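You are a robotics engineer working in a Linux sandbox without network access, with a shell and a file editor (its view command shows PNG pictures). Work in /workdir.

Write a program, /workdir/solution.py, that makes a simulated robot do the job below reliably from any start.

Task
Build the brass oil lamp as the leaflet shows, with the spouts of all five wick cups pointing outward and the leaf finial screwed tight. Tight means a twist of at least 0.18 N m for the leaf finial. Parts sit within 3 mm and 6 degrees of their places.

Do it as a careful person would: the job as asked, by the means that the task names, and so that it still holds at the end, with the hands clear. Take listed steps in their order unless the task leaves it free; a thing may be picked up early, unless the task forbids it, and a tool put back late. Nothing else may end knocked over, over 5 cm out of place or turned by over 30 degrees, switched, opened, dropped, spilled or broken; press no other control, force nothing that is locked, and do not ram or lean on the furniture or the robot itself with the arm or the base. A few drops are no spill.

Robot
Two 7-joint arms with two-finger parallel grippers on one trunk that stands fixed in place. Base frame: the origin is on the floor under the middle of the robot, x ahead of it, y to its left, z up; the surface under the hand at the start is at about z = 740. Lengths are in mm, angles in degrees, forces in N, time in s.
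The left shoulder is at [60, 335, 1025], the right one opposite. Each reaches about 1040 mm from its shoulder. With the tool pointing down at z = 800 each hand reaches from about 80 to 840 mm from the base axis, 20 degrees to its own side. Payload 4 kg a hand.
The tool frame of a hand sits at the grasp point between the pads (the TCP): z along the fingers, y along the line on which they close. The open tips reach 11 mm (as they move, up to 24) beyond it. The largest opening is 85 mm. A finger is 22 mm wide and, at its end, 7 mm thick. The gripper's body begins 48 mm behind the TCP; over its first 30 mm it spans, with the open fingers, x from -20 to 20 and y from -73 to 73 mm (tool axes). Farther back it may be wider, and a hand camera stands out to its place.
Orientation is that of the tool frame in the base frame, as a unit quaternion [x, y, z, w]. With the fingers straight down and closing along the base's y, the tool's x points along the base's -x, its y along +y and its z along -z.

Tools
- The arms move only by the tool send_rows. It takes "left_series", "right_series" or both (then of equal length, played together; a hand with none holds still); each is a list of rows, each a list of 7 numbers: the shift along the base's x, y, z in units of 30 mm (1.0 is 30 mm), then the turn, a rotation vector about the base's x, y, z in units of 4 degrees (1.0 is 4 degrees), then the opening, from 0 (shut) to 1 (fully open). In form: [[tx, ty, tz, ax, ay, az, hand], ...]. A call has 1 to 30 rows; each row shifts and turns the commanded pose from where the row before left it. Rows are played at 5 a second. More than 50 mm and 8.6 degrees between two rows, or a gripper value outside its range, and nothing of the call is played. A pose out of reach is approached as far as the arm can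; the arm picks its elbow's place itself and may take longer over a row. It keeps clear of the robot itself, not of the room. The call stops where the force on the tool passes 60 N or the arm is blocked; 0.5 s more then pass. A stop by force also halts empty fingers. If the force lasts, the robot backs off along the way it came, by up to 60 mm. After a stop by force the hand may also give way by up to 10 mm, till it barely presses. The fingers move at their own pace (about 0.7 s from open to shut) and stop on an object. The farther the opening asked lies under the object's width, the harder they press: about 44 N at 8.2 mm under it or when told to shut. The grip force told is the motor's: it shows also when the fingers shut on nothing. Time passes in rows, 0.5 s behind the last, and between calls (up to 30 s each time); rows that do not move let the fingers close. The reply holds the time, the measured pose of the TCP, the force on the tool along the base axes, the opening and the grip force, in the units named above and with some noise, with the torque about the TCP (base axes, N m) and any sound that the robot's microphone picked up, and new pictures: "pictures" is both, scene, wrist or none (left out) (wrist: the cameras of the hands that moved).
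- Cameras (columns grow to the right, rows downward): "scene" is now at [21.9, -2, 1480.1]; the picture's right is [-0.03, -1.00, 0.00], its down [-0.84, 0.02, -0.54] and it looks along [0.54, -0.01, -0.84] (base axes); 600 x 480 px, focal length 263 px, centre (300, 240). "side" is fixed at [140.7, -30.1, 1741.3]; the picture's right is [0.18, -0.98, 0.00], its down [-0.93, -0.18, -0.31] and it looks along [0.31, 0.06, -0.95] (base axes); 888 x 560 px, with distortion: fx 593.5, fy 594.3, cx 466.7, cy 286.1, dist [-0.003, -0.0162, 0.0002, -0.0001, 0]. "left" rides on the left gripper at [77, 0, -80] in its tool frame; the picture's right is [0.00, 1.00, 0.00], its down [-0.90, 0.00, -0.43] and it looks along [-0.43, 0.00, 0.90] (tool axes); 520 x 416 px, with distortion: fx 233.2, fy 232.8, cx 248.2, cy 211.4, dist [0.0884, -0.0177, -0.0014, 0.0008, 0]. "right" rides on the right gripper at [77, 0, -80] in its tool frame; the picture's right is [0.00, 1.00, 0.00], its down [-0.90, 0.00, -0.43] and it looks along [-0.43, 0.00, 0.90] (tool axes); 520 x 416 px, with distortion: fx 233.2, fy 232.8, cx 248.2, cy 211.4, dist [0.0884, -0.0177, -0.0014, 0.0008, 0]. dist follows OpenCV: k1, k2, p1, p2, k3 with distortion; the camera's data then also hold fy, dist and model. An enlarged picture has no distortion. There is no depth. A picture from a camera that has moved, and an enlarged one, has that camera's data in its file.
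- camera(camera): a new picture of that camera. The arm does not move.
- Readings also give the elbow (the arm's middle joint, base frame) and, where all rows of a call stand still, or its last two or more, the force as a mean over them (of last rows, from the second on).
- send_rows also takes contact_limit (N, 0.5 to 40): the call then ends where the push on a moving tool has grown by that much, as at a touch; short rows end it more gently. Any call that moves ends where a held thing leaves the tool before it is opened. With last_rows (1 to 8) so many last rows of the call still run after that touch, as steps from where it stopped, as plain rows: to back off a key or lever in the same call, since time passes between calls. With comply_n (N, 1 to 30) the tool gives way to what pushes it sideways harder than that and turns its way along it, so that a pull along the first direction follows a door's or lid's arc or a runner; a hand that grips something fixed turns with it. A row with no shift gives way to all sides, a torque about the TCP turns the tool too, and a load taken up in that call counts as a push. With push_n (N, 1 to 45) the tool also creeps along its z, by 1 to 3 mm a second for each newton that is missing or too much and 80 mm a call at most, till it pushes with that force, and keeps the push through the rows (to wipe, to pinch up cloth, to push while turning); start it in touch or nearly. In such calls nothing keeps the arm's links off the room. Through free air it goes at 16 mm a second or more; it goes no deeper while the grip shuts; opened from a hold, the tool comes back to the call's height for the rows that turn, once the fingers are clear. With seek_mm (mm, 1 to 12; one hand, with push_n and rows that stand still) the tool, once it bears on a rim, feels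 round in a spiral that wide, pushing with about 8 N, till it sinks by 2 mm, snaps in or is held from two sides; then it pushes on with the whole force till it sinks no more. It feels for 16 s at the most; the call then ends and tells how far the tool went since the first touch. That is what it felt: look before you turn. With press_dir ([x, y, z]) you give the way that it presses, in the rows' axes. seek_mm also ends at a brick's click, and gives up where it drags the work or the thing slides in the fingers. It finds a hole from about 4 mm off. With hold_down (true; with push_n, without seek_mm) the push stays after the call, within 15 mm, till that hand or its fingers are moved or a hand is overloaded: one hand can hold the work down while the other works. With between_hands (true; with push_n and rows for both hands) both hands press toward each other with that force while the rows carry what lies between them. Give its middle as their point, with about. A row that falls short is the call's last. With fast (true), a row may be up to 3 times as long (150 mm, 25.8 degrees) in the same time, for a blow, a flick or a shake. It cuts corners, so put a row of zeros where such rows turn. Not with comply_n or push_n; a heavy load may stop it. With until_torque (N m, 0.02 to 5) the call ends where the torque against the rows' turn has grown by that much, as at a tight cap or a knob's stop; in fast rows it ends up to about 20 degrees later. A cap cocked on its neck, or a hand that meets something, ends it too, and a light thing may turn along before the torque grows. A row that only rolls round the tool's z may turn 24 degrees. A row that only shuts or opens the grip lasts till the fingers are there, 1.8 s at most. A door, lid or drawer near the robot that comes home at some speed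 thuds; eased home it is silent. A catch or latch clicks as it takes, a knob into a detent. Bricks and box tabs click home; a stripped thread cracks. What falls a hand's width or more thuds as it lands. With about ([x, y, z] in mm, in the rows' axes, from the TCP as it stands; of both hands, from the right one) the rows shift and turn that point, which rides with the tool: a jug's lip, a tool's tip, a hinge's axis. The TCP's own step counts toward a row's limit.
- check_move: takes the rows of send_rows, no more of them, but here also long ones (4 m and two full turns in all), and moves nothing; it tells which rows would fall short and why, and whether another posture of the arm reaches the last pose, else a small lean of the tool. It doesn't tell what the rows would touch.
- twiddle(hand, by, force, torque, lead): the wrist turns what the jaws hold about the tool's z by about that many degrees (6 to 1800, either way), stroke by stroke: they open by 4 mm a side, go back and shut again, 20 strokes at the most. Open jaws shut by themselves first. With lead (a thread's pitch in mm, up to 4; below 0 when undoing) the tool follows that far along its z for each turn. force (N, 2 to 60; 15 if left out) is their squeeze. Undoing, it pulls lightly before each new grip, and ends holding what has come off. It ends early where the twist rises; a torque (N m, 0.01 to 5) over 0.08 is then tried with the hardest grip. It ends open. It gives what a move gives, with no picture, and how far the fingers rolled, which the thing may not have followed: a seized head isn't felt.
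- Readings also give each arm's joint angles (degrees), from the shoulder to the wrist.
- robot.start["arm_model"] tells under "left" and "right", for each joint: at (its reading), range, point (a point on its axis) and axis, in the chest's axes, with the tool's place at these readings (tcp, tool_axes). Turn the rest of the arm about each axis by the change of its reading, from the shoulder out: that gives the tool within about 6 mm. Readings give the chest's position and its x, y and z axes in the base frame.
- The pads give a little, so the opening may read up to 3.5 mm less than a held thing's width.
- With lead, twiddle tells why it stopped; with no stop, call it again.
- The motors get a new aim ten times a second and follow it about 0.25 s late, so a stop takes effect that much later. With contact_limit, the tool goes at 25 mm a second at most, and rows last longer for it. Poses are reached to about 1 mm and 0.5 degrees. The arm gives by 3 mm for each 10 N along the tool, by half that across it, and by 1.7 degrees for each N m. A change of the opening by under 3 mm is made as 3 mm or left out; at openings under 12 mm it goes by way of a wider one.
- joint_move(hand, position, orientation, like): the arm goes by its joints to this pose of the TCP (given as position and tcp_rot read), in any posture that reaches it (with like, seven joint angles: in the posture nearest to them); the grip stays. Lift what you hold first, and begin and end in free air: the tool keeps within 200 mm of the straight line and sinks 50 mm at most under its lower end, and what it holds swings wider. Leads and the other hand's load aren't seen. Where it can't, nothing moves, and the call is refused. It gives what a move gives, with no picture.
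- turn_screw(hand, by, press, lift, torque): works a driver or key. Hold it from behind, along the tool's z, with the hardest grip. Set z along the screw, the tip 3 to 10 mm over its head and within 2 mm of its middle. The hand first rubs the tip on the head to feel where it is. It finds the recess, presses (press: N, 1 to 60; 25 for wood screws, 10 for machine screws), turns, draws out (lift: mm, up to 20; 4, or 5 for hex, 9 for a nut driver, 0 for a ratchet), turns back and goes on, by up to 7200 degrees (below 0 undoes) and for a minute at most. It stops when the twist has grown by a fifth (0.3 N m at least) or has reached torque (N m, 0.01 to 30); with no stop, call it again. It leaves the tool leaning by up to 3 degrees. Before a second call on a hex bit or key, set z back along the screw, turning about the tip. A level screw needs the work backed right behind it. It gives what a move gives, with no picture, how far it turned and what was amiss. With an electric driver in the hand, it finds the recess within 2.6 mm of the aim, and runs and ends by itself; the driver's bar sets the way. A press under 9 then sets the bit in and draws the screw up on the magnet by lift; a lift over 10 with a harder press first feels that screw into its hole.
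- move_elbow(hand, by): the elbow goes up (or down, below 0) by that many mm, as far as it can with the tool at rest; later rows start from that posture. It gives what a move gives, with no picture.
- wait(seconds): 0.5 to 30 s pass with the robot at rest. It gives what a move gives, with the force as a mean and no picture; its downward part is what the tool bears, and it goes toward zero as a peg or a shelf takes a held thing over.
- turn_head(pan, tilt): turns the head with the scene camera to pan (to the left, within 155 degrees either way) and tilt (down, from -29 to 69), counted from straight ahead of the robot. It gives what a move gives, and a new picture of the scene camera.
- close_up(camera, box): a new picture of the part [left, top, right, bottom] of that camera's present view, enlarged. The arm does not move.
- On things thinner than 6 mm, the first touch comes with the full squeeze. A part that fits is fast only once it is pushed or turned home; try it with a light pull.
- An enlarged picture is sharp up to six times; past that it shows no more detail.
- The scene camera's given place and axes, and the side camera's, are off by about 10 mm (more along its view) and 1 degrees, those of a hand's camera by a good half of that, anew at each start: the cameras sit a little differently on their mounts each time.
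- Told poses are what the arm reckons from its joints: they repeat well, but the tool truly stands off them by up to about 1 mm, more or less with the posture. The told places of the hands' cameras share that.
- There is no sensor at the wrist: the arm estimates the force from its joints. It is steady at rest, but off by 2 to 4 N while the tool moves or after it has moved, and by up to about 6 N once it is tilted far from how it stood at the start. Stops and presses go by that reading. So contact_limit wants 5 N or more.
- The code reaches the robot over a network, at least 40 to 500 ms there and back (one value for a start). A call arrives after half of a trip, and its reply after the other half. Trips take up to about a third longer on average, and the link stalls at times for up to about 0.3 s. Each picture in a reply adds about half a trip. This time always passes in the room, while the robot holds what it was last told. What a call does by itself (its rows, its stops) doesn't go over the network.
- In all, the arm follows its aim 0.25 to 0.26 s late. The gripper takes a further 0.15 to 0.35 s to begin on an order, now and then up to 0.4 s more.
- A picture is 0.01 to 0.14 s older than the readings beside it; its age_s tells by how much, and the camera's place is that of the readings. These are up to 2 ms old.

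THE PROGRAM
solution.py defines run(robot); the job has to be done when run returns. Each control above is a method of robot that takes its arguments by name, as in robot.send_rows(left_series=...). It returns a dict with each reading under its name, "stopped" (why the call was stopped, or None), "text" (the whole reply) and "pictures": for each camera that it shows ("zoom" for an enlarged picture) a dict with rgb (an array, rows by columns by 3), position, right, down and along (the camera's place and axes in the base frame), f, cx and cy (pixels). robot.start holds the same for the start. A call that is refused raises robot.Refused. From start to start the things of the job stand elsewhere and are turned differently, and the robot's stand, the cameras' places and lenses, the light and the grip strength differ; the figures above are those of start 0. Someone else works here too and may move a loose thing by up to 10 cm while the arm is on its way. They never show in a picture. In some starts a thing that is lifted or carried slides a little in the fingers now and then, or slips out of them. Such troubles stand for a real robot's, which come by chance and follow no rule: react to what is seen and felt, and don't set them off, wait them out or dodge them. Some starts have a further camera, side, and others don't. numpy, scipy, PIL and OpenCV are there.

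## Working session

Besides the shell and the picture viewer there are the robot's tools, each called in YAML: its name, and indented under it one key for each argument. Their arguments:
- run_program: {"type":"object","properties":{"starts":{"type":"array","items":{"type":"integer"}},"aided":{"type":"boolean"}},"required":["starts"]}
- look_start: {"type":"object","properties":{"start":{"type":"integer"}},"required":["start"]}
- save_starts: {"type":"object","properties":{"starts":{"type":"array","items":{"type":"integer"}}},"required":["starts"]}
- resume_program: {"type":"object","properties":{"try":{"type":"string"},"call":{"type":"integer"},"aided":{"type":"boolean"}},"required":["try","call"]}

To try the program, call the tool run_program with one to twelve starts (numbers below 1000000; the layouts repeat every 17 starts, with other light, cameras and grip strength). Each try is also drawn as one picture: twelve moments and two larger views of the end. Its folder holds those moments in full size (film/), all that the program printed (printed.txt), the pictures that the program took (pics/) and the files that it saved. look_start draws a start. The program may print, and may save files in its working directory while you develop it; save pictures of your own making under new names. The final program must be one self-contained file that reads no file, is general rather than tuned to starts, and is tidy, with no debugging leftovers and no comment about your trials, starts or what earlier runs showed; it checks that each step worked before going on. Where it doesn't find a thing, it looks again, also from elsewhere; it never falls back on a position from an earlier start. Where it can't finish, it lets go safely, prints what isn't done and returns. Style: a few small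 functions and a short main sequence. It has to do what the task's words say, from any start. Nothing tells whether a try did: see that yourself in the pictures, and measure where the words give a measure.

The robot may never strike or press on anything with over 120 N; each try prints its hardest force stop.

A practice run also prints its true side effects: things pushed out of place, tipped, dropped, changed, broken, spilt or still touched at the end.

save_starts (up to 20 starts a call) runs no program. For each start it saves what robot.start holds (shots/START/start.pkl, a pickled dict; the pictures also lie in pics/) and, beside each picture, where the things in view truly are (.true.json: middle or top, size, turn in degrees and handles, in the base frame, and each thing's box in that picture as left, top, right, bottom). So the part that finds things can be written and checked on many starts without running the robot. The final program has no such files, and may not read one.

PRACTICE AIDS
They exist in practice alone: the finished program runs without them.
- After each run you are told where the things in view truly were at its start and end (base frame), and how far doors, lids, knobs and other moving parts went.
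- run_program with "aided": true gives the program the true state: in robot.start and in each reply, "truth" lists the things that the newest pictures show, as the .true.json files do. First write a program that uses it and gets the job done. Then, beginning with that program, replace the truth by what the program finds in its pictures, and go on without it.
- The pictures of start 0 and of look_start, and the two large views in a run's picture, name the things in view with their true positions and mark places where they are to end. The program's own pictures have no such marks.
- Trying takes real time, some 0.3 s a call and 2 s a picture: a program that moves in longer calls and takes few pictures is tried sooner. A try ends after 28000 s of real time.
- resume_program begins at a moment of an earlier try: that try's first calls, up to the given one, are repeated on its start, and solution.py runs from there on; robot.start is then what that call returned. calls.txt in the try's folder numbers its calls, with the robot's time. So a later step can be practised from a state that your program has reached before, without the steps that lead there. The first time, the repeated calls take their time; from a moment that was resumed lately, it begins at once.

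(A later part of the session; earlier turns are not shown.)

```bash
cd /workdir; cat src/a_geometry.py src/b_shapes.py src/d_arm.py
```

```text
"""Builds the brass oil lamp.

Every part is found by laying its model on the edges in the hand cameras' pictures. A part that lies or leans is
first stood up on the felt. Each is measured again in the hand, guided down to its seat, and checked there.
Poses are 4 x 4 matrices; lengths are in mm, angles in degrees.
"""
from dataclasses import dataclass, replace
from functools import lru_cache
from itertools import product

import cv2
import numpy as np
from numpy.linalg import inv, norm
from scipy.optimize import least_squares
from scipy.spatial.transform import Rotation

ORIGIN, UP = np.zeros(3), np.array([0.0, 0.0, 1.0])
TABLE, FELT = 740.0, 750.0          # heights of the table top and of the board on it
BOARD = np.array([150.0, 380.0])    # half the board's depth and width
ROD_TOP = 194.0                     # height of the lamp's foot with its rod
TRAVEL = 1035.0                     # height of the TCP at which hand and load clear the lamp
HOVER = 65.0                        # height over a grasp from which the hand has its last look


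class Trouble(Exception):
    """A step did not work."""


# ---------------------------------------------------------------- geometry

def unit(v):
    return v / np.maximum(norm(v, axis=-1, keepdims=True), 1e-9)


def heading(degrees):
    return np.array([np.cos(np.radians(degrees)), np.sin(np.radians(degrees)), 0.0])


def bearing(v):
    return np.degrees(np.arctan2(v[1], v[0]))


def wrap(degrees):
    return (degrees + 180) % 360 - 180


def nudge(x):
    """The pose made of the shift x[:3] and the rotation vector x[3:6]."""
    T = np.eye(4)
    T[:3, :3], T[:3, 3] = cv2.Rodrigues(np.radians(np.array(x[3:6], float)))[0], x[:3]
    return T


def pose(position=ORIGIN, yaw=0.0, tilt=0.0, spin=0.0):
    """A pose whose z leans by tilt toward yaw, spun about that z."""
    return nudge([*position, 0, 0, yaw]) @ nudge([0, 0, 0, 0, tilt, 0]) @ nudge([0, 0, 0, 0, 0, spin])


def tool_pose(position, yaw, tilt=0.0):
    """The tool pointing down with its camera toward yaw, and its wrist leaning that way by tilt."""
    return pose(position, yaw, 180 + tilt, 180)


def carry(T, points):
    return np.asarray(points) @ T[:3, :3].T + T[:3, 3]


def offset(T, other):
    """The shift and the rotation vector that lead from one pose to another."""
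    return np.r_[other[:3, 3] - T[:3, 3], Rotation.from_matrix(other[:3, :3] @ T[:3, :3].T).as_rotvec(degrees=True)]


def close_to(T, other, distance, angle):
    move = offset(T, other)
    return norm(move[:3]) < distance and norm(move[3:]) < angle


def shifted(T, by):
    return pose(by) @ T


def lean(T):
    return np.degrees(np.arccos(np.clip(T[2, 2], -1, 1)))


def apart(a, b):
    """The level distance between two points."""
    return norm((np.asarray(a) - b)[..., :2], axis=-1)


def pierces(points, ways, boxes):
    """Whether the ray from each point along its way meets one of the boxes, given as (lowest, highest corner)."""
    ways = np.where(abs(ways) < 1e-9, 1e-9, ways).reshape(-1, 3).T[:, None]
    low, high = (boxes.transpose(1, 2, 0).copy()[..., None] - points.T.copy()[:, None]) / ways
    return (np.maximum(np.minimum(low, high).max(0), 0) <= np.maximum(low, high).min(0)).any(0)
# ---------------------------------------------------------------- the parts

class Shape:
    """A solid of turned bodies and flat plates; z runs up its axis from the middle of its base."""

    def __init__(self, bodies, plates=(), spout=False, step=1.2):
        self.step, self.spout = step, spout
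        self.wick = np.vstack([self._spaced(a, b) for a, b in zip(WICK, WICK[1:])]) if spout else None
        bodies = [(np.array(profile, float), centre) for profile, centre in bodies]
        self.rims = np.vstack([r for body in bodies for r in self._circles(*body)]
                              + [r for plate in plates for r in self._plate(*plate)])
        self.flanks = np.vstack([f for body in bodies for f in self._flanks(*body)])
        if spout:
            self.rims = np.vstack([self.rims] + [[r, 0, z, dr, 0, dz, 0.5 * dz, 0.8, -0.4, 0.5 * dz, -0.8, -0.4, 0]
                                                 for r, z, dr, dz in self.flanks[self.flanks[:, 1] > 16, :4]])
        points, ahead = self._flare(self.rims[:, :3]), self._flare(self.rims[:, :3] + 0.1 * self.rims[:, 3:6])
        self.rims[:, :3], self.rims[:, 3:6] = points, unit(ahead - points)
        self.radius, self.height = apart(points, ORIGIN).max(), points[:, 2].max()
        self.middle = UP * (self.height + points[:, 2].min()) / 2
        self.cloud = np.vstack([points[::3]] + [f[4:] + f[1] * UP + f[0] * heading(a)
                                                for f in self.flanks[::4] for a in range(0, 360, 30)])
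        across = np.arange(-self.radius - 2, self.radius + 2, 0.5) + 0.25
        self.solid = np.zeros((len(across), len(across), int(2 * self.height) + 8), bool)
        for profile, centre in bodies:
            section = np.zeros((2 * len(across), self.solid.shape[2]), np.uint8)
            cv2.fillPoly(section, [np.int32(profile[:, ::-1] * 16 + [28, -4])], 1, shift=3)
            self.solid |= (section > 0)[np.int32(2 * np.hypot(across[:, None] - centre[0], across - centre[1]))]

    def _spaced(self, a, b):
        n = max(1, round(norm(b - a) / self.step))
        return a + (b - a) * (np.arange(n)[:, None] + 0.5) / n

    def _circles(self, profile, centre):
        """Rows of point, direction, the normals of the two faces that meet there, and whether they make a crease."""
        normals = unit(np.roll(profile, -1, 0) - profile)[:, ::-1] * [1, -1]
        for (r, z), before, after in zip(profile, np.roll(normals, 1, 0), normals):
            out = heading_rows(np.linspace(0, 2 * np.pi, int(2 * np.pi * r / self.step), endpoint=False))
            yield np.c_[centre + r * out + z * UP, np.cross(UP, out), before[0] * out + before[1] * UP,
                        after[0] * out + after[1] * UP, np.full(len(out), before @ after < 0.76)]

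    def _plate(self, corners, half, place):
        corners, R = np.c_[corners, np.zeros(len(corners))], place[:3, :3]
        for (a, b), face in product(zip(corners, np.roll(corners, -1, 0)), (UP, -UP)):
            points, along = carry(place, self._spaced(a, b) + half * face), unit(b - a)
            yield np.c_[points, np.tile([*R @ along, *R @ face, *R @ np.cross(along, UP), 1], (len(points), 1))]

    def _flanks(self, profile, centre):
        """Rows of radius, height, slope and centre along a body's outer faces."""
        for a, b in zip(profile, np.roll(profile, -1, 0)):
            if b[1] > a[1]:
                places = self._spaced(a, b)
                yield np.c_[places, np.tile([*unit(b - a), *centre], (len(places), 1))]

    def _flare(self, points):
        """Draws a cup's wall out into its spout, along x."""
        grow = 9 * np.exp(-(bearing(points.T) / 17) ** 2) * np.interp(points[:, 2], [15, 28], [0, 1]) ** 1.7
        return points + self.spout * grow[:, None] * unit(points * [1, 1, 0])

    def outline(self, eye):
        """The edge points that show from eye, and the edges' directions there."""
        point, along, before, after = np.split(self.rims[:, :12], 4, axis=1)
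        facing = [((eye - point) * n).sum(1) > 0 for n in (before, after)]
        keep = (facing[0] != facing[1]) | (facing[0] & (self.rims[:, 12] > 0))
        found = [(point[keep], along[keep], unit(before + after)[keep])]
        r, z, dr, dz, centre = np.split(self.flanks, [1, 2, 3, 4], axis=1)
        cosine = (r - dr / dz * (z - eye[2]))[:, 0] / (apart(eye, centre) + 1e-9)
        for side in (1, -1):
            out = heading_rows(np.radians(bearing((eye - centre).T)) + side * np.arccos(np.clip(cosine, -1, 1)))
            rows = self._flare(r * out + z * UP) + centre, dr * out + dz * UP, dz * out - dr * UP
            found.append([row[np.abs(cosine) < 1] for row in rows])
            if self.spout:
                run = unit(np.gradient(self.wick, axis=0))
                found.append((self.wick + side * 1.4 * unit(np.cross(run, eye - self.wick)), run, unit(eye - self.wick)))
        point, along, outward = map(np.vstack, zip(*found))
        steps = np.geomspace(0.6, 2 * self.radius + self.height, 36)[:, None, None]
        cells = np.int32(2 * (point + 0.9 * outward + steps * unit(eye - point) + [self.radius + 2, self.radius + 2, 2]))
        cells = np.clip(cells, 0, np.array(self.solid.shape) - 1)
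        free = ~self.solid[cells[..., 0], cells[..., 1], cells[..., 2]].any(0)
        return point[free], along[free]


def heading_rows(radians):
    return np.c_[np.cos(radians), np.sin(radians), np.zeros(len(radians))]


# Profiles as (radius, height), anticlockwise.
BORE = [(4.5, 1.2), (5.7, 0)]
ROD_END = [(4, 192.5), (2.8, 194), (0, 194)]
PROFILE = dict(
    foot=[(0, 0), (60, 0), (60, 5), (41, 15.3), (17, 26), (17, 30), (4, 30)] + ROD_END,
    tall=BORE + [(17, 0), (17, 4), (9.5, 8), (17.5, 19), (17.5, 29), (9.5, 43), (15, 47), (15, 50), (4.5, 50)],
    short=BORE + [(14.5, 0), (14.5, 3), (8.5, 7), (8.5, 12), (13.5, 20), (13.5, 29), (8.8, 35), (12, 40), (4.5, 40)],
    bead=BORE + [(10.5, 0), (13.4, 4), (13.4, 12), (10.5, 16), (4.5, 16)],
    saucer=BORE + [(28, 0), (35.6, 3.8), (42, 12.9), (40.7, 13.6), (34.6, 5), (27.5, 1.4), (12, 1.4), (12, 26), (4.5, 26)],
    cup=[(0, 10), (3.4, 10), (3.4, 1), (4.5, 0), (11, 0), (11, 3), (8, 6), (8, 11), (18, 16), (20.5, 20), (21, 28),
         (19.7, 28), (19.2, 20), (17, 17), (8, 13), (0, 13)],
    finial=[(0, 12), (4, 12), (4, 1.2), (5.3, 0), (13, 0), (13, 9), (9, 15), (4.8, 19.3), (0, 21.5)],
    hub=BORE + [(16, 0), (16, 6), (13.5, 8.2), (13.5, 20), (4.5, 20)],
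    seat=[(0, 0), (10.8, 0), (10.8, 4.7), (2.9, 4.7), (2.9, 13.7), (1.6, 15), (0, 15)])
WICK = np.array([(-4, 0, 16), (10, 0, 16.3), (20, 0, 21.2), (27.5, 0, 29)])
LEAF = [(4.6, 19), (13.4, 25.6), (15, 34), (9, 45.5), (0, 56), (-9, 45.5), (-15, 34), (-13.4, 25.6), (-4.6, 19)]
ARM = [(16, -3.7), (52, -3.7), (52, 3.7), (16, 3.7)]
PEGS = [pose(62 * heading(a), a) for a in range(0, 360, 72)]


def model(name):
    if name == "bracket":
        return Shape([(PROFILE["hub"], ORIGIN)] + [(PROFILE["seat"], peg[:3, 3]) for peg in PEGS],
                     [(ARM, 1.9, pose(2.5 * UP, a)) for a in range(0, 360, 72)], step=1.8)
    if name == "finial":
        return Shape([(PROFILE[name], ORIGIN)], [(LEAF, 2.1, nudge([0, 0, 0, 90, 0, 0]))])
    if name == "tip":
        return Shape([([(0, 170), (3.9, 170), (3.9, 181.2), (4, 181.2)] + ROD_END, ORIGIN)], step=0.6)
    return Shape([(PROFILE[name], ORIGIN)], spout=name == "cup", step={"foot": 2.5, "saucer": 1.8}.get(name, 1.2))


SHAPE = {name: model(name) for name in ("foot", "tip", "seat", "tall", "bracket", "cup", "short", "saucer", "bead", "finial")}


@dataclass
class Hold:
    frames: list        # in the part's frame; the fingers close along y, on a band that runs along z
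    width: float
    band: float
    cost: float


@dataclass
class Kind:
    title: str
    count: int
    seat: float         # height of its base on the lamp, over the foot's base
    holds: list
    rests: dict         # the leans in which it comes to rest: the spins that look different in each


def across(sides, width, low, high, cost=0, x=0):
    return Hold([pose([x, 0, (low + high) / 2], side) for side in sides], width, high - low, cost)


def lengthwise(height, band):
    return Hold([pose(height / 2 * UP, side) @ nudge([0, 0, 0, 90, 0, 0]) for side in (0, 180)], height, band, 5)


ROUND = range(0, 360, 15)
ORDER = "tall", "bracket", "cup", "short", "saucer", "bead", "finial"
UNROUND = "bracket", "cup", "finial"
CUP_HOLDS = [across([a, -a, 180 + a, 180 - a], 42, 25, 28, a / 20) for a in (1, 10, 20, 30, 40)]
KINDS = dict(
    foot=Kind("lamp foot", 0, 0, [across(ROUND, 8, 165, 180)], {0: [0]}),
    tall=Kind("tall baluster", 1, 30, [across(ROUND, 35, 19, 29), lengthwise(50, 16)], {0: [0], 90: [0], 180: [0]}),
    bracket=Kind("five-armed bracket", 1, 80, [across(ROUND, 27, 10, 20)], {0: range(0, 72, 4)}),
    cup=Kind("wick cup", 5, 85, CUP_HOLDS + [across([90, 270], 51, 25, 28, 8, x=4.5)],
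             {0: range(0, 360, 20), 65: range(15, 360, 30), 180: range(0, 360, 30)}),
    short=Kind("short baluster", 1, 100, [across(ROUND, 27, 20, 29), lengthwise(40, 14)], {0: [0], 92: [0], 180: [0]}),
    saucer=Kind("drip saucer", 1, 140, [across(ROUND, 24, 12, 26)], {0: [0], 18: [0]}),
    bead=Kind("fluted bead", 1, 166, [across(ROUND, 27, 4, 12)], {0: [0], 35: [0], 90: [0], 145: [0], 180: [0]}),
    finial=Kind("leaf finial", 1, 182, [across([0, 180], 5, 30, 44), across(ROUND, 26, 1, 9), lengthwise(56, 2)],
                {0: range(0, 180, 15), 92: [90], 102: [76, 104]}))


@dataclass(eq=False)
class Part:
    kind: str
    T: np.ndarray
    score: float = 0.0
    fitted: bool = False
    laid: bool = False      # it has been laid on its side in order to be stood up

    @property
    def middle(self):
        return carry(self.T, SHAPE[self.kind].middle)

    @property
    def cloud(self):
        return carry(self.T, SHAPE[self.kind].cloud)

    @property
    def spin_matters(self):
        return self.kind in UNROUND and (self.kind != "finial" or lean(self.T) < 45)

    def deviation(self, T):
        """How another pose differs from this one: by the shift of its middle, the lean of its axis, and its spin."""
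        relative = inv(self.T) @ T
        return norm(carry(T, SHAPE[self.kind].middle) - self.middle), lean(relative), bearing(relative[:3, 0])
# ---------------------------------------------------------------- the hand

TILTS = [0] + [sign * tilt for tilt in (12, 24, 33, 45, 57, 63, 68, 80, 90, 102, 114, 124, 135, 147) for sign in (1, -1)]


def fingertips(opening):
    """How far the fingers reach beyond the TCP."""
    return np.sqrt(57 ** 2 - (opening / 2 - 5) ** 2) - 32.5


def hand_boxes(width, opening):
    """Boxes round the fingers as they close from an opening to a width, then round the palm, camera and wrist."""
    inner, outer, tip = width / 2 + 0.7, opening / 2, fingertips(width)
    finger = np.array([[[-11, inner, -20], [11, outer + 7.5, tip]],
                       [[-13, inner, -20], [13, outer + 14, tip - 16]],
                       [[-20, inner, -48], [20, outer + 32, tip - 36]]])
    body = [[[-21, -outer - 32, -90], [21, outer + 32, -47]], [[-40, -48, -150], [40, 48, -76]],
            [[20, -50, -190], [103, 50, -67]], [[-50, -50, -340], [50, 50, -150]]]
    return np.vstack([finger, np.sort(finger * [1, -1, 1], axis=1), body])


@dataclass
class Grasp:
    cost: float
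    G: np.ndarray       # the tool's pose in the part's frame
    width: float
    boxes: np.ndarray
    family: tuple       # shared by grasps that differ only in where the pads lie

    @property
    def opening(self):
        return self.width + 14


@lru_cache(None)
def grasps(kind):
    """The ways to hold a part, the soundest first; a leaf is held by its faces from straight above only."""
    found, cloud = [], SHAPE[kind].cloud[::3]
    for number, hold in enumerate(KINDS[kind].holds):
        band, boxes = np.outer(np.linspace(-0.5, 0.5, 5), hold.band * UP), hand_boxes(hold.width, hold.width + 14)
        for tilt, aside, depth in product(TILTS if hold.width > 6 else [0], (0, -3.5, 3.5, -7, 7), (2, 3.5, 5, 7, 9, 12)):
            G = tool_pose(ORIGIN, 0, tilt) @ pose([aside, 0, depth - fingertips(hold.width)])
            sideways, _, along = carry(inv(G), band).T
            share = np.clip(np.minimum(11 - abs(sideways), fingertips(hold.width) - along) / 5, 0, 1).mean()
            cost = hold.cost + 12 * (1 - share) + abs(aside) / 6 + abs(depth - 9) / 10
            for side, frame in enumerate(hold.frames) if share > 0.35 else ():
                if side == 0 or kind in UNROUND:
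                    free = not pierces(carry(inv(frame @ G), cloud), UP, boxes).any()
                if free:
                    found.append(Grasp(cost, frame @ G, hold.width, boxes, (number, side, tilt)))
    return sorted(found, key=lambda grasp: grasp.cost)


# ---------------------------------------------------------------- the arms

UPPER_ARM, FOREARM, HAND = 420.8, 314.4, 309.5
CAMERA = np.array([[0, -0.9028, -0.43, 77], [1, 0, 0, 0], [0, -0.43, 0.9028, -80], [0, 0, 0, 1]])
MAST = np.array([-30.0, 0, 0])          # the pole that bears the head
PARKED = np.array([0, -38, 0, 100, 0, 100, 0])
SWIVELS = np.arange(-48, 49, 8)


class Arm:
    """One arm with its gripper and camera."""

    def __init__(self, robot, side):
        self.robot, self.side, self.sign = robot, side, 1 if side == "left" else -1
        self.shoulder = np.array([60, 335 * self.sign, 1025.0])
        self.senses = np.array([-self.sign, 1, self.sign, 1, self.sign, 1, self.sign])
        self.mount = np.eye(4)          # how the camera truly sits, against its told place
        self.aim = 85.0                 # the opening asked for
        self.wall = 375.0               # the elbow and the wrist stay on this side of the window sill
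        self.read(robot.start)

    def read(self, reply):
        self.T = pose(reply[self.side + "_position"])
        self.T[:3, :3] = Rotation.from_quat(reply[self.side + "_tcp_rot"]).as_matrix()
        self.joints, self.width = np.array(reply[self.side + "_joint angles"]), reply[self.side + "_opening"]
        self.force = np.array(reply[self.side + "_ft_force"])
        return reply["stopped"]

    def posture(self, T, near=None):
        """The cost and the joint angles of the best posture, elbow up, that reaches a pose."""
        wrist = T[:3, 3] - HAND * T[:3, 2]
        span, way = norm(wrist - self.shoulder), unit(wrist - self.shoulder)
        if not 255 < span < UPPER_ARM + FOREARM - 8:
            return np.inf, None
        along, top = (UPPER_ARM ** 2 - FOREARM ** 2 + span ** 2) / (2 * span), unit(UP - way * way[2])
        upper = along * way + np.sqrt(UPPER_ARM ** 2 - along ** 2) * (
            heading_rows(np.radians(SWIVELS)) @ [top, np.cross(top, way), way])
        forward = np.where(upper[:, 0] < 0, -1, 1)
        first = np.c_[bearing(upper.T * forward), forward * np.degrees(np.arccos(upper[:, 2] / UPPER_ARM))]
        turn = Rotation.from_euler("ZY", first, degrees=True)
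        fore = turn.apply(span * way - upper, inverse=True)
        second = np.c_[bearing(fore.T), np.degrees(np.arccos(fore[:, 2] / FOREARM))]
        turn = (turn * Rotation.from_euler("ZY", second, degrees=True)).inv().as_matrix() @ (T[:3, :3] * [-1, -1, 1])
        third = np.c_[bearing(turn[:, :, 2].T), np.degrees(np.arccos(turn[:, 2, 2].clip(-1, 1))),
                      bearing(turn[:, 2].T * [[-1], [1], [1]])]
        joints = np.c_[first, second, third] * self.senses
        elbow = self.shoulder + upper
        room = np.min([90 - abs(joints[:, 2]), 125 - abs(joints[:, 4]), joints[:, 5] - 12, 112 - joints[:, 5],
                       170 - abs(joints[:, 6]), joints[:, 3] - 12, 142 - joints[:, 3],
                       (self.wall - np.maximum(elbow[:, 1], wrist[1])) / 2,
                       (np.minimum(apart(elbow, MAST), apart(wrist, MAST)) - 190) / 4,
                       np.full(len(joints), apart(wrist, [150, -self.shoulder[1], 0]) - 230) / 4], axis=0)
        cost = np.where(room > 0, abs(SWIVELS) / 10 + np.maximum(15 - room, 0) / 2, np.inf)
        if near is not None:
            cost[abs(joints - near)[:, 4:].max(1) > 75] = np.inf
        return cost.min(), joints[cost.argmin()]

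    def tool_at(self, joints):
        turns, T = joints * self.senses, pose(self.shoulder)
        for yaw, bend, length in zip(turns[::2], turns[1::2], (UPPER_ARM, FOREARM, HAND)):
            T = T @ pose(yaw=yaw, tilt=bend) @ pose(length * UP)
        return T @ pose(spin=turns[6] + 180)

    def gateway(self, T):
        """The cost of reaching a pose; the pose at travelling height from which to go to it, and its joint angles."""
        cost, joints = self.posture(T)
        for pull in range(0, 200, 30) if cost < np.inf else ():
            high = shifted(T, pull * unit((self.shoulder - T[:3, 3]) * [1, 1, 0]))
            high[1:3, 3] = min(high[1, 3], self.wall - 60), max(high[2, 3], TRAVEL)
            more, high_joints = self.posture(high, joints)
            if more < np.inf:
                return cost + more / 3, high, high_joints
        return np.inf, None, None

    def play(self, rows, **options):
        """Sends rows of shift and turn; says why they were stopped, if they were."""
        rows = [[*map(float, np.divide(row, [30, 30, 30, 4, 4, 4])), self.aim / 85] for row in rows]
        for first in range(0, len(rows), 30):
            stopped = self.read(self.robot.send_rows(**{self.side + "_series": rows[first:first + 30]}, **options))
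            if stopped:
                return stopped

    def line(self, T, step=30.0, **options):
        """Goes straight to a pose; says why it stopped, if it did."""
        move = offset(self.T, T)
        count = int(max(norm(move[:3]) / step, norm(move[3:]) / 6)) + 1
        return self.play([move / count] * count, **options)

    def sink(self, height, step, limit=10):
        """Goes straight down to a height, or until the tool meets something; says whether it did."""
        drop = self.T[2, 3] - height
        count = int(drop / step) + 1
        return drop > 0 and self.play([[0, 0, -drop / count, 0, 0, 0]] * count, contact_limit=limit)

    def go(self, T, step=30.0, within=4.0):
        """Goes straight to a pose through free air."""
        for _ in range(3):
            stopped = self.line(T, step)
            if stopped or close_to(self.T, T, within, within):
                break
        if not close_to(self.T, T, 4, 4):
            raise Trouble(f"the {self.side} hand did not get to its place: {stopped}")

    def rise(self):
        if self.T[2, 3] < TRAVEL - 10:
            high = self.gateway(self.T)[1]
            self.line(shifted(self.T, UP * (TRAVEL - self.T[2, 3])) if high is None else high)

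    def swing(self, T, joints, halvings=2):
        """Goes to a pose by the joints; in halves where the tool would sink on the way or the move is refused."""
        between = (self.joints + joints) / 2
        sag, stopped = TRAVEL - self.tool_at(between)[2, 3], "it found no way"
        if sag < 20 or not halvings:
            try:
                stopped = self.read(self.robot.joint_move(
                    hand=self.side, position=T[:3, 3].tolist(), like=[float(j) for j in joints],
                    orientation=Rotation.from_matrix(T[:3, :3]).as_quat().tolist()))
                halvings = 0
            except self.robot.Refused:
                pass
        if halvings:
            between[1] -= np.degrees(max(sag, 0) / max(apart(self.tool_at(between)[:3, 3], self.shoulder), 200))
            self.swing(self.tool_at(between), between, halvings - 1)
            self.swing(T, joints, halvings - 1)
        elif stopped:
            raise Trouble(f"the {self.side} arm could not swing: {stopped}")

    def travel(self, T):
        """Goes to a pose by way of the free air over the lamp."""
        _, high, joints = self.gateway(T)
        if high is None:
            raise Trouble(f"a place is out of the {self.side} arm's reach")
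        self.rise()
        self.swing(high, joints)
        if not close_to(high, T, 0.5, 0.5):
            self.go(T)

    @property
    def parked(self):
        return abs(self.joints - PARKED).max() < 15

    def park(self):
        if not self.parked:
            self.rise()
            self.swing(self.tool_at(PARKED), PARKED)

    @property
    def holding(self):
        return self.aim == 0 and self.width > 0.6

    def grip(self, opening):
        self.aim = float(opening)
        self.play([np.zeros(6)])

    def look(self, point, radius):
        """An enlarged picture of what lies within a radius of a point."""
        lens = self.robot.start["pictures"][self.side]
        size, q = np.array(lens["rgb"].shape[1::-1]), carry(inv(self.T @ CAMERA @ self.mount), point)
        at = q[:2] / q[2]
        half = size / 2 * np.clip(2 * radius * lens["f"] / q[2] / size[1], 1 / 6, 1)
        at = np.clip(at * (1 + lens["dist"][0] * (at @ at)) * lens["f"] + [lens["cx"], lens["cy"]], half, size - half)
        reply = self.robot.close_up(camera=self.side, box=[*map(float, np.r_[at - half, at + half])])
        view = View(reply["pictures"]["zoom"], self.mount)
        view.fingers = self.T, hand_boxes(self.width - 3, self.width)[:6]
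        return view


def viewing_pose(point, yaw, elevation, distance):
    """The tool's pose that shows a point to its camera, clear of the fingers."""
    T = tool_pose(point + distance * pose(yaw=yaw, tilt=90 - elevation)[:3, 2], yaw, 76.5 - elevation)
    return T @ pose(-CAMERA[:3, 3])
```

```bash
cd /workdir; cat src/g_build.py; cat dbg.py
```

```text
# ---------------------------------------------------------------- handling the parts

def spins(kind):
    """Small turns about a part's axis, as far as they can be told apart."""
    return [pose(spin=spin) for spin in (range(-15, 16, 3) if kind in UNROUND else [0])]


def look_at(arm, kind, T, margin):
    shape = SHAPE[kind]
    return arm.look(carry(T, shape.middle), max(shape.radius, shape.height / 2) + margin)


def clasp(arm, T, grasp):
    """Goes down to a tool pose and shuts the fingers on what is there."""
    arm.go(shifted(T, 35 * UP), within=0.8)
    if arm.sink(T[2, 3], 4):
        if arm.T[2, 3] > T[2, 3] + 2.5:
            raise Trouble("the fingers met something on their way down")
        arm.play([[0, 0, 1.5, 0, 0, 0]])
    arm.grip(0)
    if abs(arm.width + 1 - grasp.width) > 4:
        width = arm.width
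        arm.grip(grasp.opening)
        raise Trouble(f"the fingers shut to {width:.0f} mm on a width of {grasp.width} mm")


def in_hand(arm, kind, G):
    """Measures how a part sits in the fingers: the tool's pose in the part's frame."""
    if not arm.holding:
        raise Trouble(f"the {KINDS[kind].title} slipped out of the fingers")
    view, best = look_at(arm, kind, arm.T @ inv(G), 12), Part(kind, None, 0.0)
    for tilts, reach, slack in (([0], 3, 0.01), ([0], 3, 3), (range(-45, 46, 5), 15, 3)):
        poses = [arm.T @ pose(tilt=tilt) @ inv(G) @ spin for tilt in tilts for spin in spins(kind)]
        seen = search(view, kind, poses, reach, (2, 2, 2, slack, slack, 3), view.camera[:3, 2])
        best = seen if seen.score > best.score + 0.05 else best
    if best.score < 0.38:
        raise Trouble(f"the {KINDS[kind].title} does not sit in the fingers as it should")
    return inv(best.T) @ arm.T


def sight(arm, name, T):
    """Measures where the rod's tip or a peg stands, which must be close to where it is thought to."""
    view, thought = arm.look(carry(T, SHAPE[name].middle), 30), Part(name, T)
    fits = [refine(view, name, shifted(T, [x, y, 0]), (3, 3, 0.5, 0.3, 0.3, 0.01)) for x, y in product((-4, -2, 0, 2, 4), repeat=2)]
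    seen = max(fits, key=lambda fit: fit.score - thought.deviation(fit.T)[0] / 50)
    if seen.score < 0.46:
        raise Trouble("the lamp is not where it was")
    return seen.middle


def line_up(arm, entry):
    """Goes across to over a tool pose, and down to just above it."""
    arm.go(shifted(entry, UP * (arm.T - entry)[2, 3]))
    arm.go(shifted(entry, 6 * UP), 15, within=0.7)


def thread_on(arm, entry, seat):
    """Lowers the held part over the rod or a peg, given the tool's poses at the entry and the seat; says if it got there."""
    line_up(arm, entry)
    if not (arm.sink(max(entry[2, 3] - 6, seat[2, 3] + 3), 1.2) or arm.sink(seat[2, 3] + 5, 5, 12)):
        arm.sink(seat[2, 3] - 2.5, 1.0, 8)
    return abs(arm.T[2, 3] - seat[2, 3]) < 3


def set_down(arm, T):
    """Lowers the held part to the table at a tool pose; says if it got there."""
    arm.go(shifted(T, 25 * UP), within=1.5)
    if not arm.sink(T[2, 3] + 4, 4):
        arm.sink(T[2, 3] - 1.5, 1.0, 8)
    return arm.T[2, 3] < T[2, 3] + 6


def release(arm, opening):
    arm.grip(opening)
    arm.line(shifted(arm.T, HOVER * UP), 15)


def screw_on(arm, entry, seat):
    raise SystemExit


class Builder(Planner):
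    """Carries the moves out and deals with what goes wrong."""

    def locate(self, arm, part):
        """Measures a loose part again from where the hand stands; says whether it lies as was thought."""
        view, floor = look_at(arm, part.kind, part.T, 25), self.floor(part.middle)
        seen = search(view, part.kind, [part.T @ spin for spin in spins(part.kind)], 12, (3, 3, 2, 4, 4, 4))
        other = recognise(view, part.middle, floor)
        if evidence(view, other) > 1.15 * evidence(view, seen):
            seen = other
        if seen.score < 0.45:
            raise Trouble(f"the {KINDS[part.kind].title} is no longer where it was")
        if lean(seen.T) < 6 and abs(seen.T[2, 3] - floor) < 4:
            stood = search(view, seen.kind, [pose([*seen.middle[:2], floor], bearing(seen.T[:3, 0]))], 3, (2, 2, 1, 0.01, 0.01, 2))
            seen = stood if stood.score > 0.9 * seen.score else seen
        shift, tilt, spin = part.deviation(seen.T)
        as_thought = seen.kind == part.kind and shift < 6 and tilt < 8 and (abs(spin) < 10 or not seen.spin_matters)
        part.T = seen.T @ pose(spin=-spin) if as_thought and not seen.spin_matters else levelled(seen).T
        part.kind, part.score = seen.kind, seen.score
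        return as_thought

    def seat_seen(self, arm, kind, seat):
        """A seat's pose, put right by the sight of its peg or the rod's tip."""
        if kind == "cup":
            peg = sight(arm, "seat", shifted(seat, -5 * UP))
            return pose([*peg[:2], seat[2, 3]], bearing(peg - self.foot.middle))
        return shifted(seat, (sight(arm, "tip", self.foot.T) - seat[:3, 3]) * [1, 1, 0])

    def deliver(self, move):
        """Takes the held part to its target, or to another if it has slid in the fingers; gives the move as made."""
        arm, part = move.arm, move.part
        for _ in range(4):
            G, target = move.grasp.G, move.target
            over = sighting_pose(part.kind, target, G) if move.goal == SEAT else shifted(target @ G, HOVER * UP)
            arm.travel(over)
            G = in_hand(arm, part.kind, G)
            shift, tilt, spin = Part(part.kind, inv(move.grasp.G)).deviation(inv(G))
            if shift > 5 or tilt > 8:
                options = [(part, goal, 18 * goal) for goal in range(move.goal, LYING + 1)]
                move = self.choose(options, held=(arm, replace(move.grasp, G=G)))
                if move is None:
                    break
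                continue
            target = target @ pose(spin=spin)
            if move.goal != SEAT:
                arrived = set_down(arm, target @ G)
            else:
                target = self.seat_seen(arm, part.kind, target)
                arrived = (screw_on if part.kind == "finial" else thread_on)(arm, at_entry(part.kind, target) @ G, target @ G)
            if arrived:
                return replace(move, target=target)
            arm.line(shifted(arm.T, UP * (over - arm.T)[2, 3]), 6)
        raise Trouble(f"the {KINDS[part.kind].title} did not get to its place")

    def inspect(self, arm, part):
        """Looks at a seated part; one that is seen to sit wrongly counts as loose again."""
        view = look_at(arm, part.kind, part.T, 20)
        seen = search(view, part.kind, [part.T @ spin for spin in spins(part.kind)], 8, (2, 2, 1, 2, 2, 3))
        shift, tilt, spin = part.deviation(seen.T)
        part.fitted = seen.score < 0.55 or (shift < 4 and tilt < 7 and (abs(spin) < 3.5 or part.kind != "cup"))
        part.T = part.T @ pose(spin=spin * (seen.score > 0.45)) if part.fitted else seen.T

    def carry_out(self, move):
        arm, part, grasp = self.take(move.arm), move.part, move.grasp
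        arm.grip(grasp.opening)
        arm.travel(shifted(part.T @ grasp.G, HOVER * UP))
        if not self.locate(arm, part):
            return
        clasp(arm, part.T @ grasp.G, grasp)
        picked = arm.T
        try:
            arm.line(shifted(arm.T, HOVER * UP), 15)
            move = self.deliver(replace(move, grasp=replace(grasp, G=inv(part.T) @ picked)))
        except Trouble:
            if arm.holding:
                arm.travel(shifted(picked, HOVER * UP))
                set_down(arm, picked)
            release(arm, grasp.opening)
            raise
        release(arm, grasp.opening)
        part.T, part.laid = move.target, move.goal == LYING
        (self.inspect if move.goal == SEAT else self.locate)(arm, part)

    def attempt(self, move):
        """Carries a move out; where it goes wrong, takes stock of the table again."""
        try:
            self.carry_out(move)
        except Trouble as trouble:
            print(f"Looking again, as {trouble}.")
            self.failed.append(move.part.T @ move.grasp.G)
            self.find_lamp()
            self.survey()

    def get_bearings(self):
        for arm in self.arms:
            arm.park()
        for tries_left in (2, 1, 0):
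            try:
                self.overview()
                for arm in self.arms:
                    self.calibrate(arm)
                return self.survey()
            except Trouble:
                if not tries_left:
                    raise
                for arm in self.arms:
                    arm.park()

    def centre_foot(self):
        """Shifts the lamp's foot, just over the felt, if it stands badly for the work."""
        spot = self.foot_spot()
        move = apart(spot, self.foot.middle) > 1 and self.plan(self.foot, UPRIGHT, targets=[(0, pose(spot))])
        if move:
            arm, G = self.take(move.arm), move.grasp.G
            arm.grip(move.grasp.opening)
            arm.travel(shifted(self.foot.T @ G, HOVER * UP))
            try:
                sight(arm, "tip", self.foot.T)
                clasp(arm, self.foot.T @ G, move.grasp)
                if not (arm.line(shifted(arm.T, 12 * UP), 4) or arm.line(shifted(move.target @ G, 7 * UP), 8)):
                    arm.line(move.target @ G, 2)
                self.foot.T = pose([*(arm.T @ inv(G))[:2, 3], FELT])
            except Trouble as trouble:
                print(f"The foot stays where it is, as {trouble}.")
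            release(arm, move.grasp.opening)
            self.find_lamp()

    def lay_out(self):
        for _ in range(16):
            move = self.tidying_move()
            if move is None:
                return
            self.attempt(move)

    def lacking(self, kind):
        return KINDS[kind].count - sum(part.fitted and part.kind == kind for part in self.parts)

    def fit(self, kind):
        """Puts all the parts of a kind on the lamp."""
        for _ in range(8 + 3 * KINDS[kind].count):
            if not self.lacking(kind):
                return
            move = self.next_move(kind)
            if move is None:
                self.survey()
                move = self.next_move(kind)
            if move is None:
                raise Trouble(f"no {KINDS[kind].title} is in sight and within reach")
            self.attempt(move)
        if self.lacking(kind):
            raise Trouble(f"the {KINDS[kind].title} would not go on")


def run(robot):
    builder = Builder(robot)
    try:
        builder.get_bearings()
        builder.centre_foot()
        builder.lay_out()
        for kind in ORDER:
            builder.fit(kind)
        print("The lamp is built.")
    except (Trouble, robot.Refused) as trouble:
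        print(f"Stopped, as {trouble}. Not fitted:", ", ".join(KINDS[kind].title for kind in ORDER if builder.lacking(kind)))
    for arm in builder.arms:
        arm.rise()
"""dev only: wraps lamp.py with prints and picture logs"""
import sys,time,pickle,traceback,os
import numpy as np, lamp, harness
from lamp import *
np.set_printoptions(precision=1,suppress=True,linewidth=160)
def tl(T): return np.degrees(np.arctan2(-T[2,0],-T[2,2]))
class Spy:
    def __init__(s,robot):
        s.robot=harness.Proxy(robot); s.log=[]; s.t0=time.time(); s.undo=[]
        s.robot.t=robot.start.get('t',0)
        if 'left' not in robot.start.get('pictures',{}):
            s.robot.start=dict(robot.start,pictures={c:s.robot.camera(camera=c)['pictures'][c] for c in('left','right')})
    def wrap(s,owner,name,after):
        f=getattr(owner,name)
        def g(*a,**k):
            r=f(*a,**k)
            try: after(r,*a,**k)
            except Exception: print('spy',name,traceback.format_exc()[-200:])
            return r
        setattr(owner,name,g); s.undo.append((owner,name,f))
    def true(s,kind,p):
        c=[(np.linalg.norm(c-p),c,t) for k,c,t in harness.things(s.robot.last.get('truth') or []) if k==kind]
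        if not c: return ''
        _,c,t=min(c,key=lambda x:x[0]); return f"err{p-c} t{t['tilt']} y{t['yaw']}"
    def install(s):
        R=s.robot
        def look(v,arm,point,radius): s.log.append(dict(side=arm.side,point=np.array(point),radius=radius,pic=R.last['pictures']['zoom'],mount=arm.mount.copy(),T=arm.T.copy(),width=arm.width,n=len(R.calls),truth=R.last.get('truth'),fits=[]))
        s.wrap(Arm,'look',look)
        s.wrap(lamp,'refine',lambda p,*a:s.log[-1]['fits'].append((p.kind,p.T,p.score)))
        best=lambda:max(f[2] for f in s.log[-1]['fits'])
        s.wrap(Builder,'calibrate',lambda r,b,a:print('cal',a.side,R.t,a.mount[:3,3],b.foot.T[:2,3]))
        s.wrap(Builder,'survey',lambda r,b:print('survey',R.t,harness.compare(b.parts,R.truth,lamp) if R.truth else [(p.kind,round(lean(p.T)),round(p.score,2)) for p in b.parts if not p.fitted],b.missing()))
        def nm(m,b,*a):
            if m: print(f"#{len(R.calls)} t{R.t:.0f} {m.part.kind}/{lean(m.part.T):.0f} {m.arm.side[0]}{'SUL'[m.goal]}({tl(m.part.T@m.grasp.G):.0f},{tl(m.target@m.grasp.G):.0f}) c{m.cost:.0f} w{m.grasp.width}g{m.grasp.cost:.0f}")
            s.save(b)
        s.wrap(Builder,'next_move',nm); s.wrap(Builder,'tidying_move',nm)
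        s.wrap(Builder,'find_lamp',lambda r,b:print(f" lamp[{len(s.log)-1}] {best():.2f}",b.foot.T[:2,3],s.true('foot',b.foot.middle)))
        s.wrap(Builder,'locate',lambda r,b,arm,p:print(f" loc[{len(s.log)-1}]",r,p.kind,f"{p.score:.2f} l{lean(p.T):.1f}",s.true(p.kind,p.middle)))
        def ins(r,b,arm,p):
            f=max(s.log[-1]['fits'],key=lambda f:f[2]); print(f" insp[{len(s.log)-1}]",p.fitted,f"{f[2]:.2f} d{offset(p.T,f[1])[:3]} l{lean(f[1]):.1f}",f"yaw{wrap(bearing(p.T[:3,0])-bearing(p.T[:3,3]-b.foot.middle)):.1f}"*(p.kind=='cup'))
        s.wrap(Builder,'inspect',ins)
        def ih(G,arm,kind,G0):
            T=arm.T@inv(G); d=offset(inv(G0),inv(G)); print(f" hand[{len(s.log)-1}] w{arm.width} {best():.2f} d{d} l{lean(T):.1f}",s.true(kind,carry(T,SHAPE[kind].middle)))
        s.wrap(lamp,'in_hand',ih)
        s.wrap(lamp,'sight',lambda p,arm,name,T0:print(f" {name}[{len(s.log)-1}] {best():.2f} d{p-carry(T0,SHAPE[name].middle)}"))
        def sink(r,arm,h,step,*a):
            if r and (step>1 or arm.T[2,3]-h>4): print(f"  stop z-aim {arm.T[2,3]-h:.1f} step{step} F{arm.force} {r[:40]}")
        s.wrap(Arm,'sink',sink)
        s.wrap(lamp,'thread_on',lambda r,arm,e,seat:print(f" seated {r} {arm.T[2,3]-seat[2,3]:.1f} F{arm.force}"))
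        s.wrap(lamp,'set_down',lambda r,arm,T:print(f" down {r} {arm.T[2,3]-T[2,3]:.1f} F{arm.force}"))
    def save(s,b):
        st=dict(board=b.board,leaflet=b.leaflet,foot=b.foot.T,failed=b.failed,parts=[(p.kind,p.T,p.score,p.fitted) for p in b.parts],arms=[(a.mount,a.wall,a.aim) for a in b.arms])
        pickle.dump(st,open(f'state{len(s.robot.calls)}.pkl','wb'))
    def restore(s,b,path):
        st=pickle.load(open(path,'rb')); b.board,b.leaflet,b.foot=st['board'],st['leaflet'],Part('foot',st['foot'],1,True); b.parts=[Part(*p) for p in st['parts']]
        for a,v in zip(b.arms,st['arms']): a.mount,a.wall,a.aim=v
    def done(s):
        for o,n,f in s.undo: setattr(o,n,f)
        pickle.dump(dict(log=s.log,truth=s.robot.truth),open('log.pkl','wb'))
        with open('calls_full.txt','w') as f:
            for i,(n,k,r) in enumerate(s.robot.calls):
                if n!='close_up': f.write(f"--- {i+1} {n} { {a:(len(v),np.sum(v,0).round(2).tolist()) if 'series' in a else v for a,v in k.items()} }\n{r and r['text']}\n")
        print('end t',s.robot.t,'real',round(time.time()-s.t0))

def main(robot,state=None,tidy=True,body=None,tail=2500):
    import io,contextlib
    spy=Spy(robot); spy.install(); out=open('full.txt','w',buffering=1)
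    with contextlib.redirect_stdout(out):
        try:
            if state is None: lamp.run(spy.robot)
            else:
                b=Builder(spy.robot); spy.restore(b,'/workdir/runs/'+state)
                if body: body(b,spy)
                else:
                    if tidy: b.lay_out()
                    for kind in list(KINDS)[1:]: b.fit(kind)
        except BaseException: print(traceback.format_exc()[-500:])
        finally: spy.done()
    out.close(); print(open('full.txt').read()[-tail:])
```

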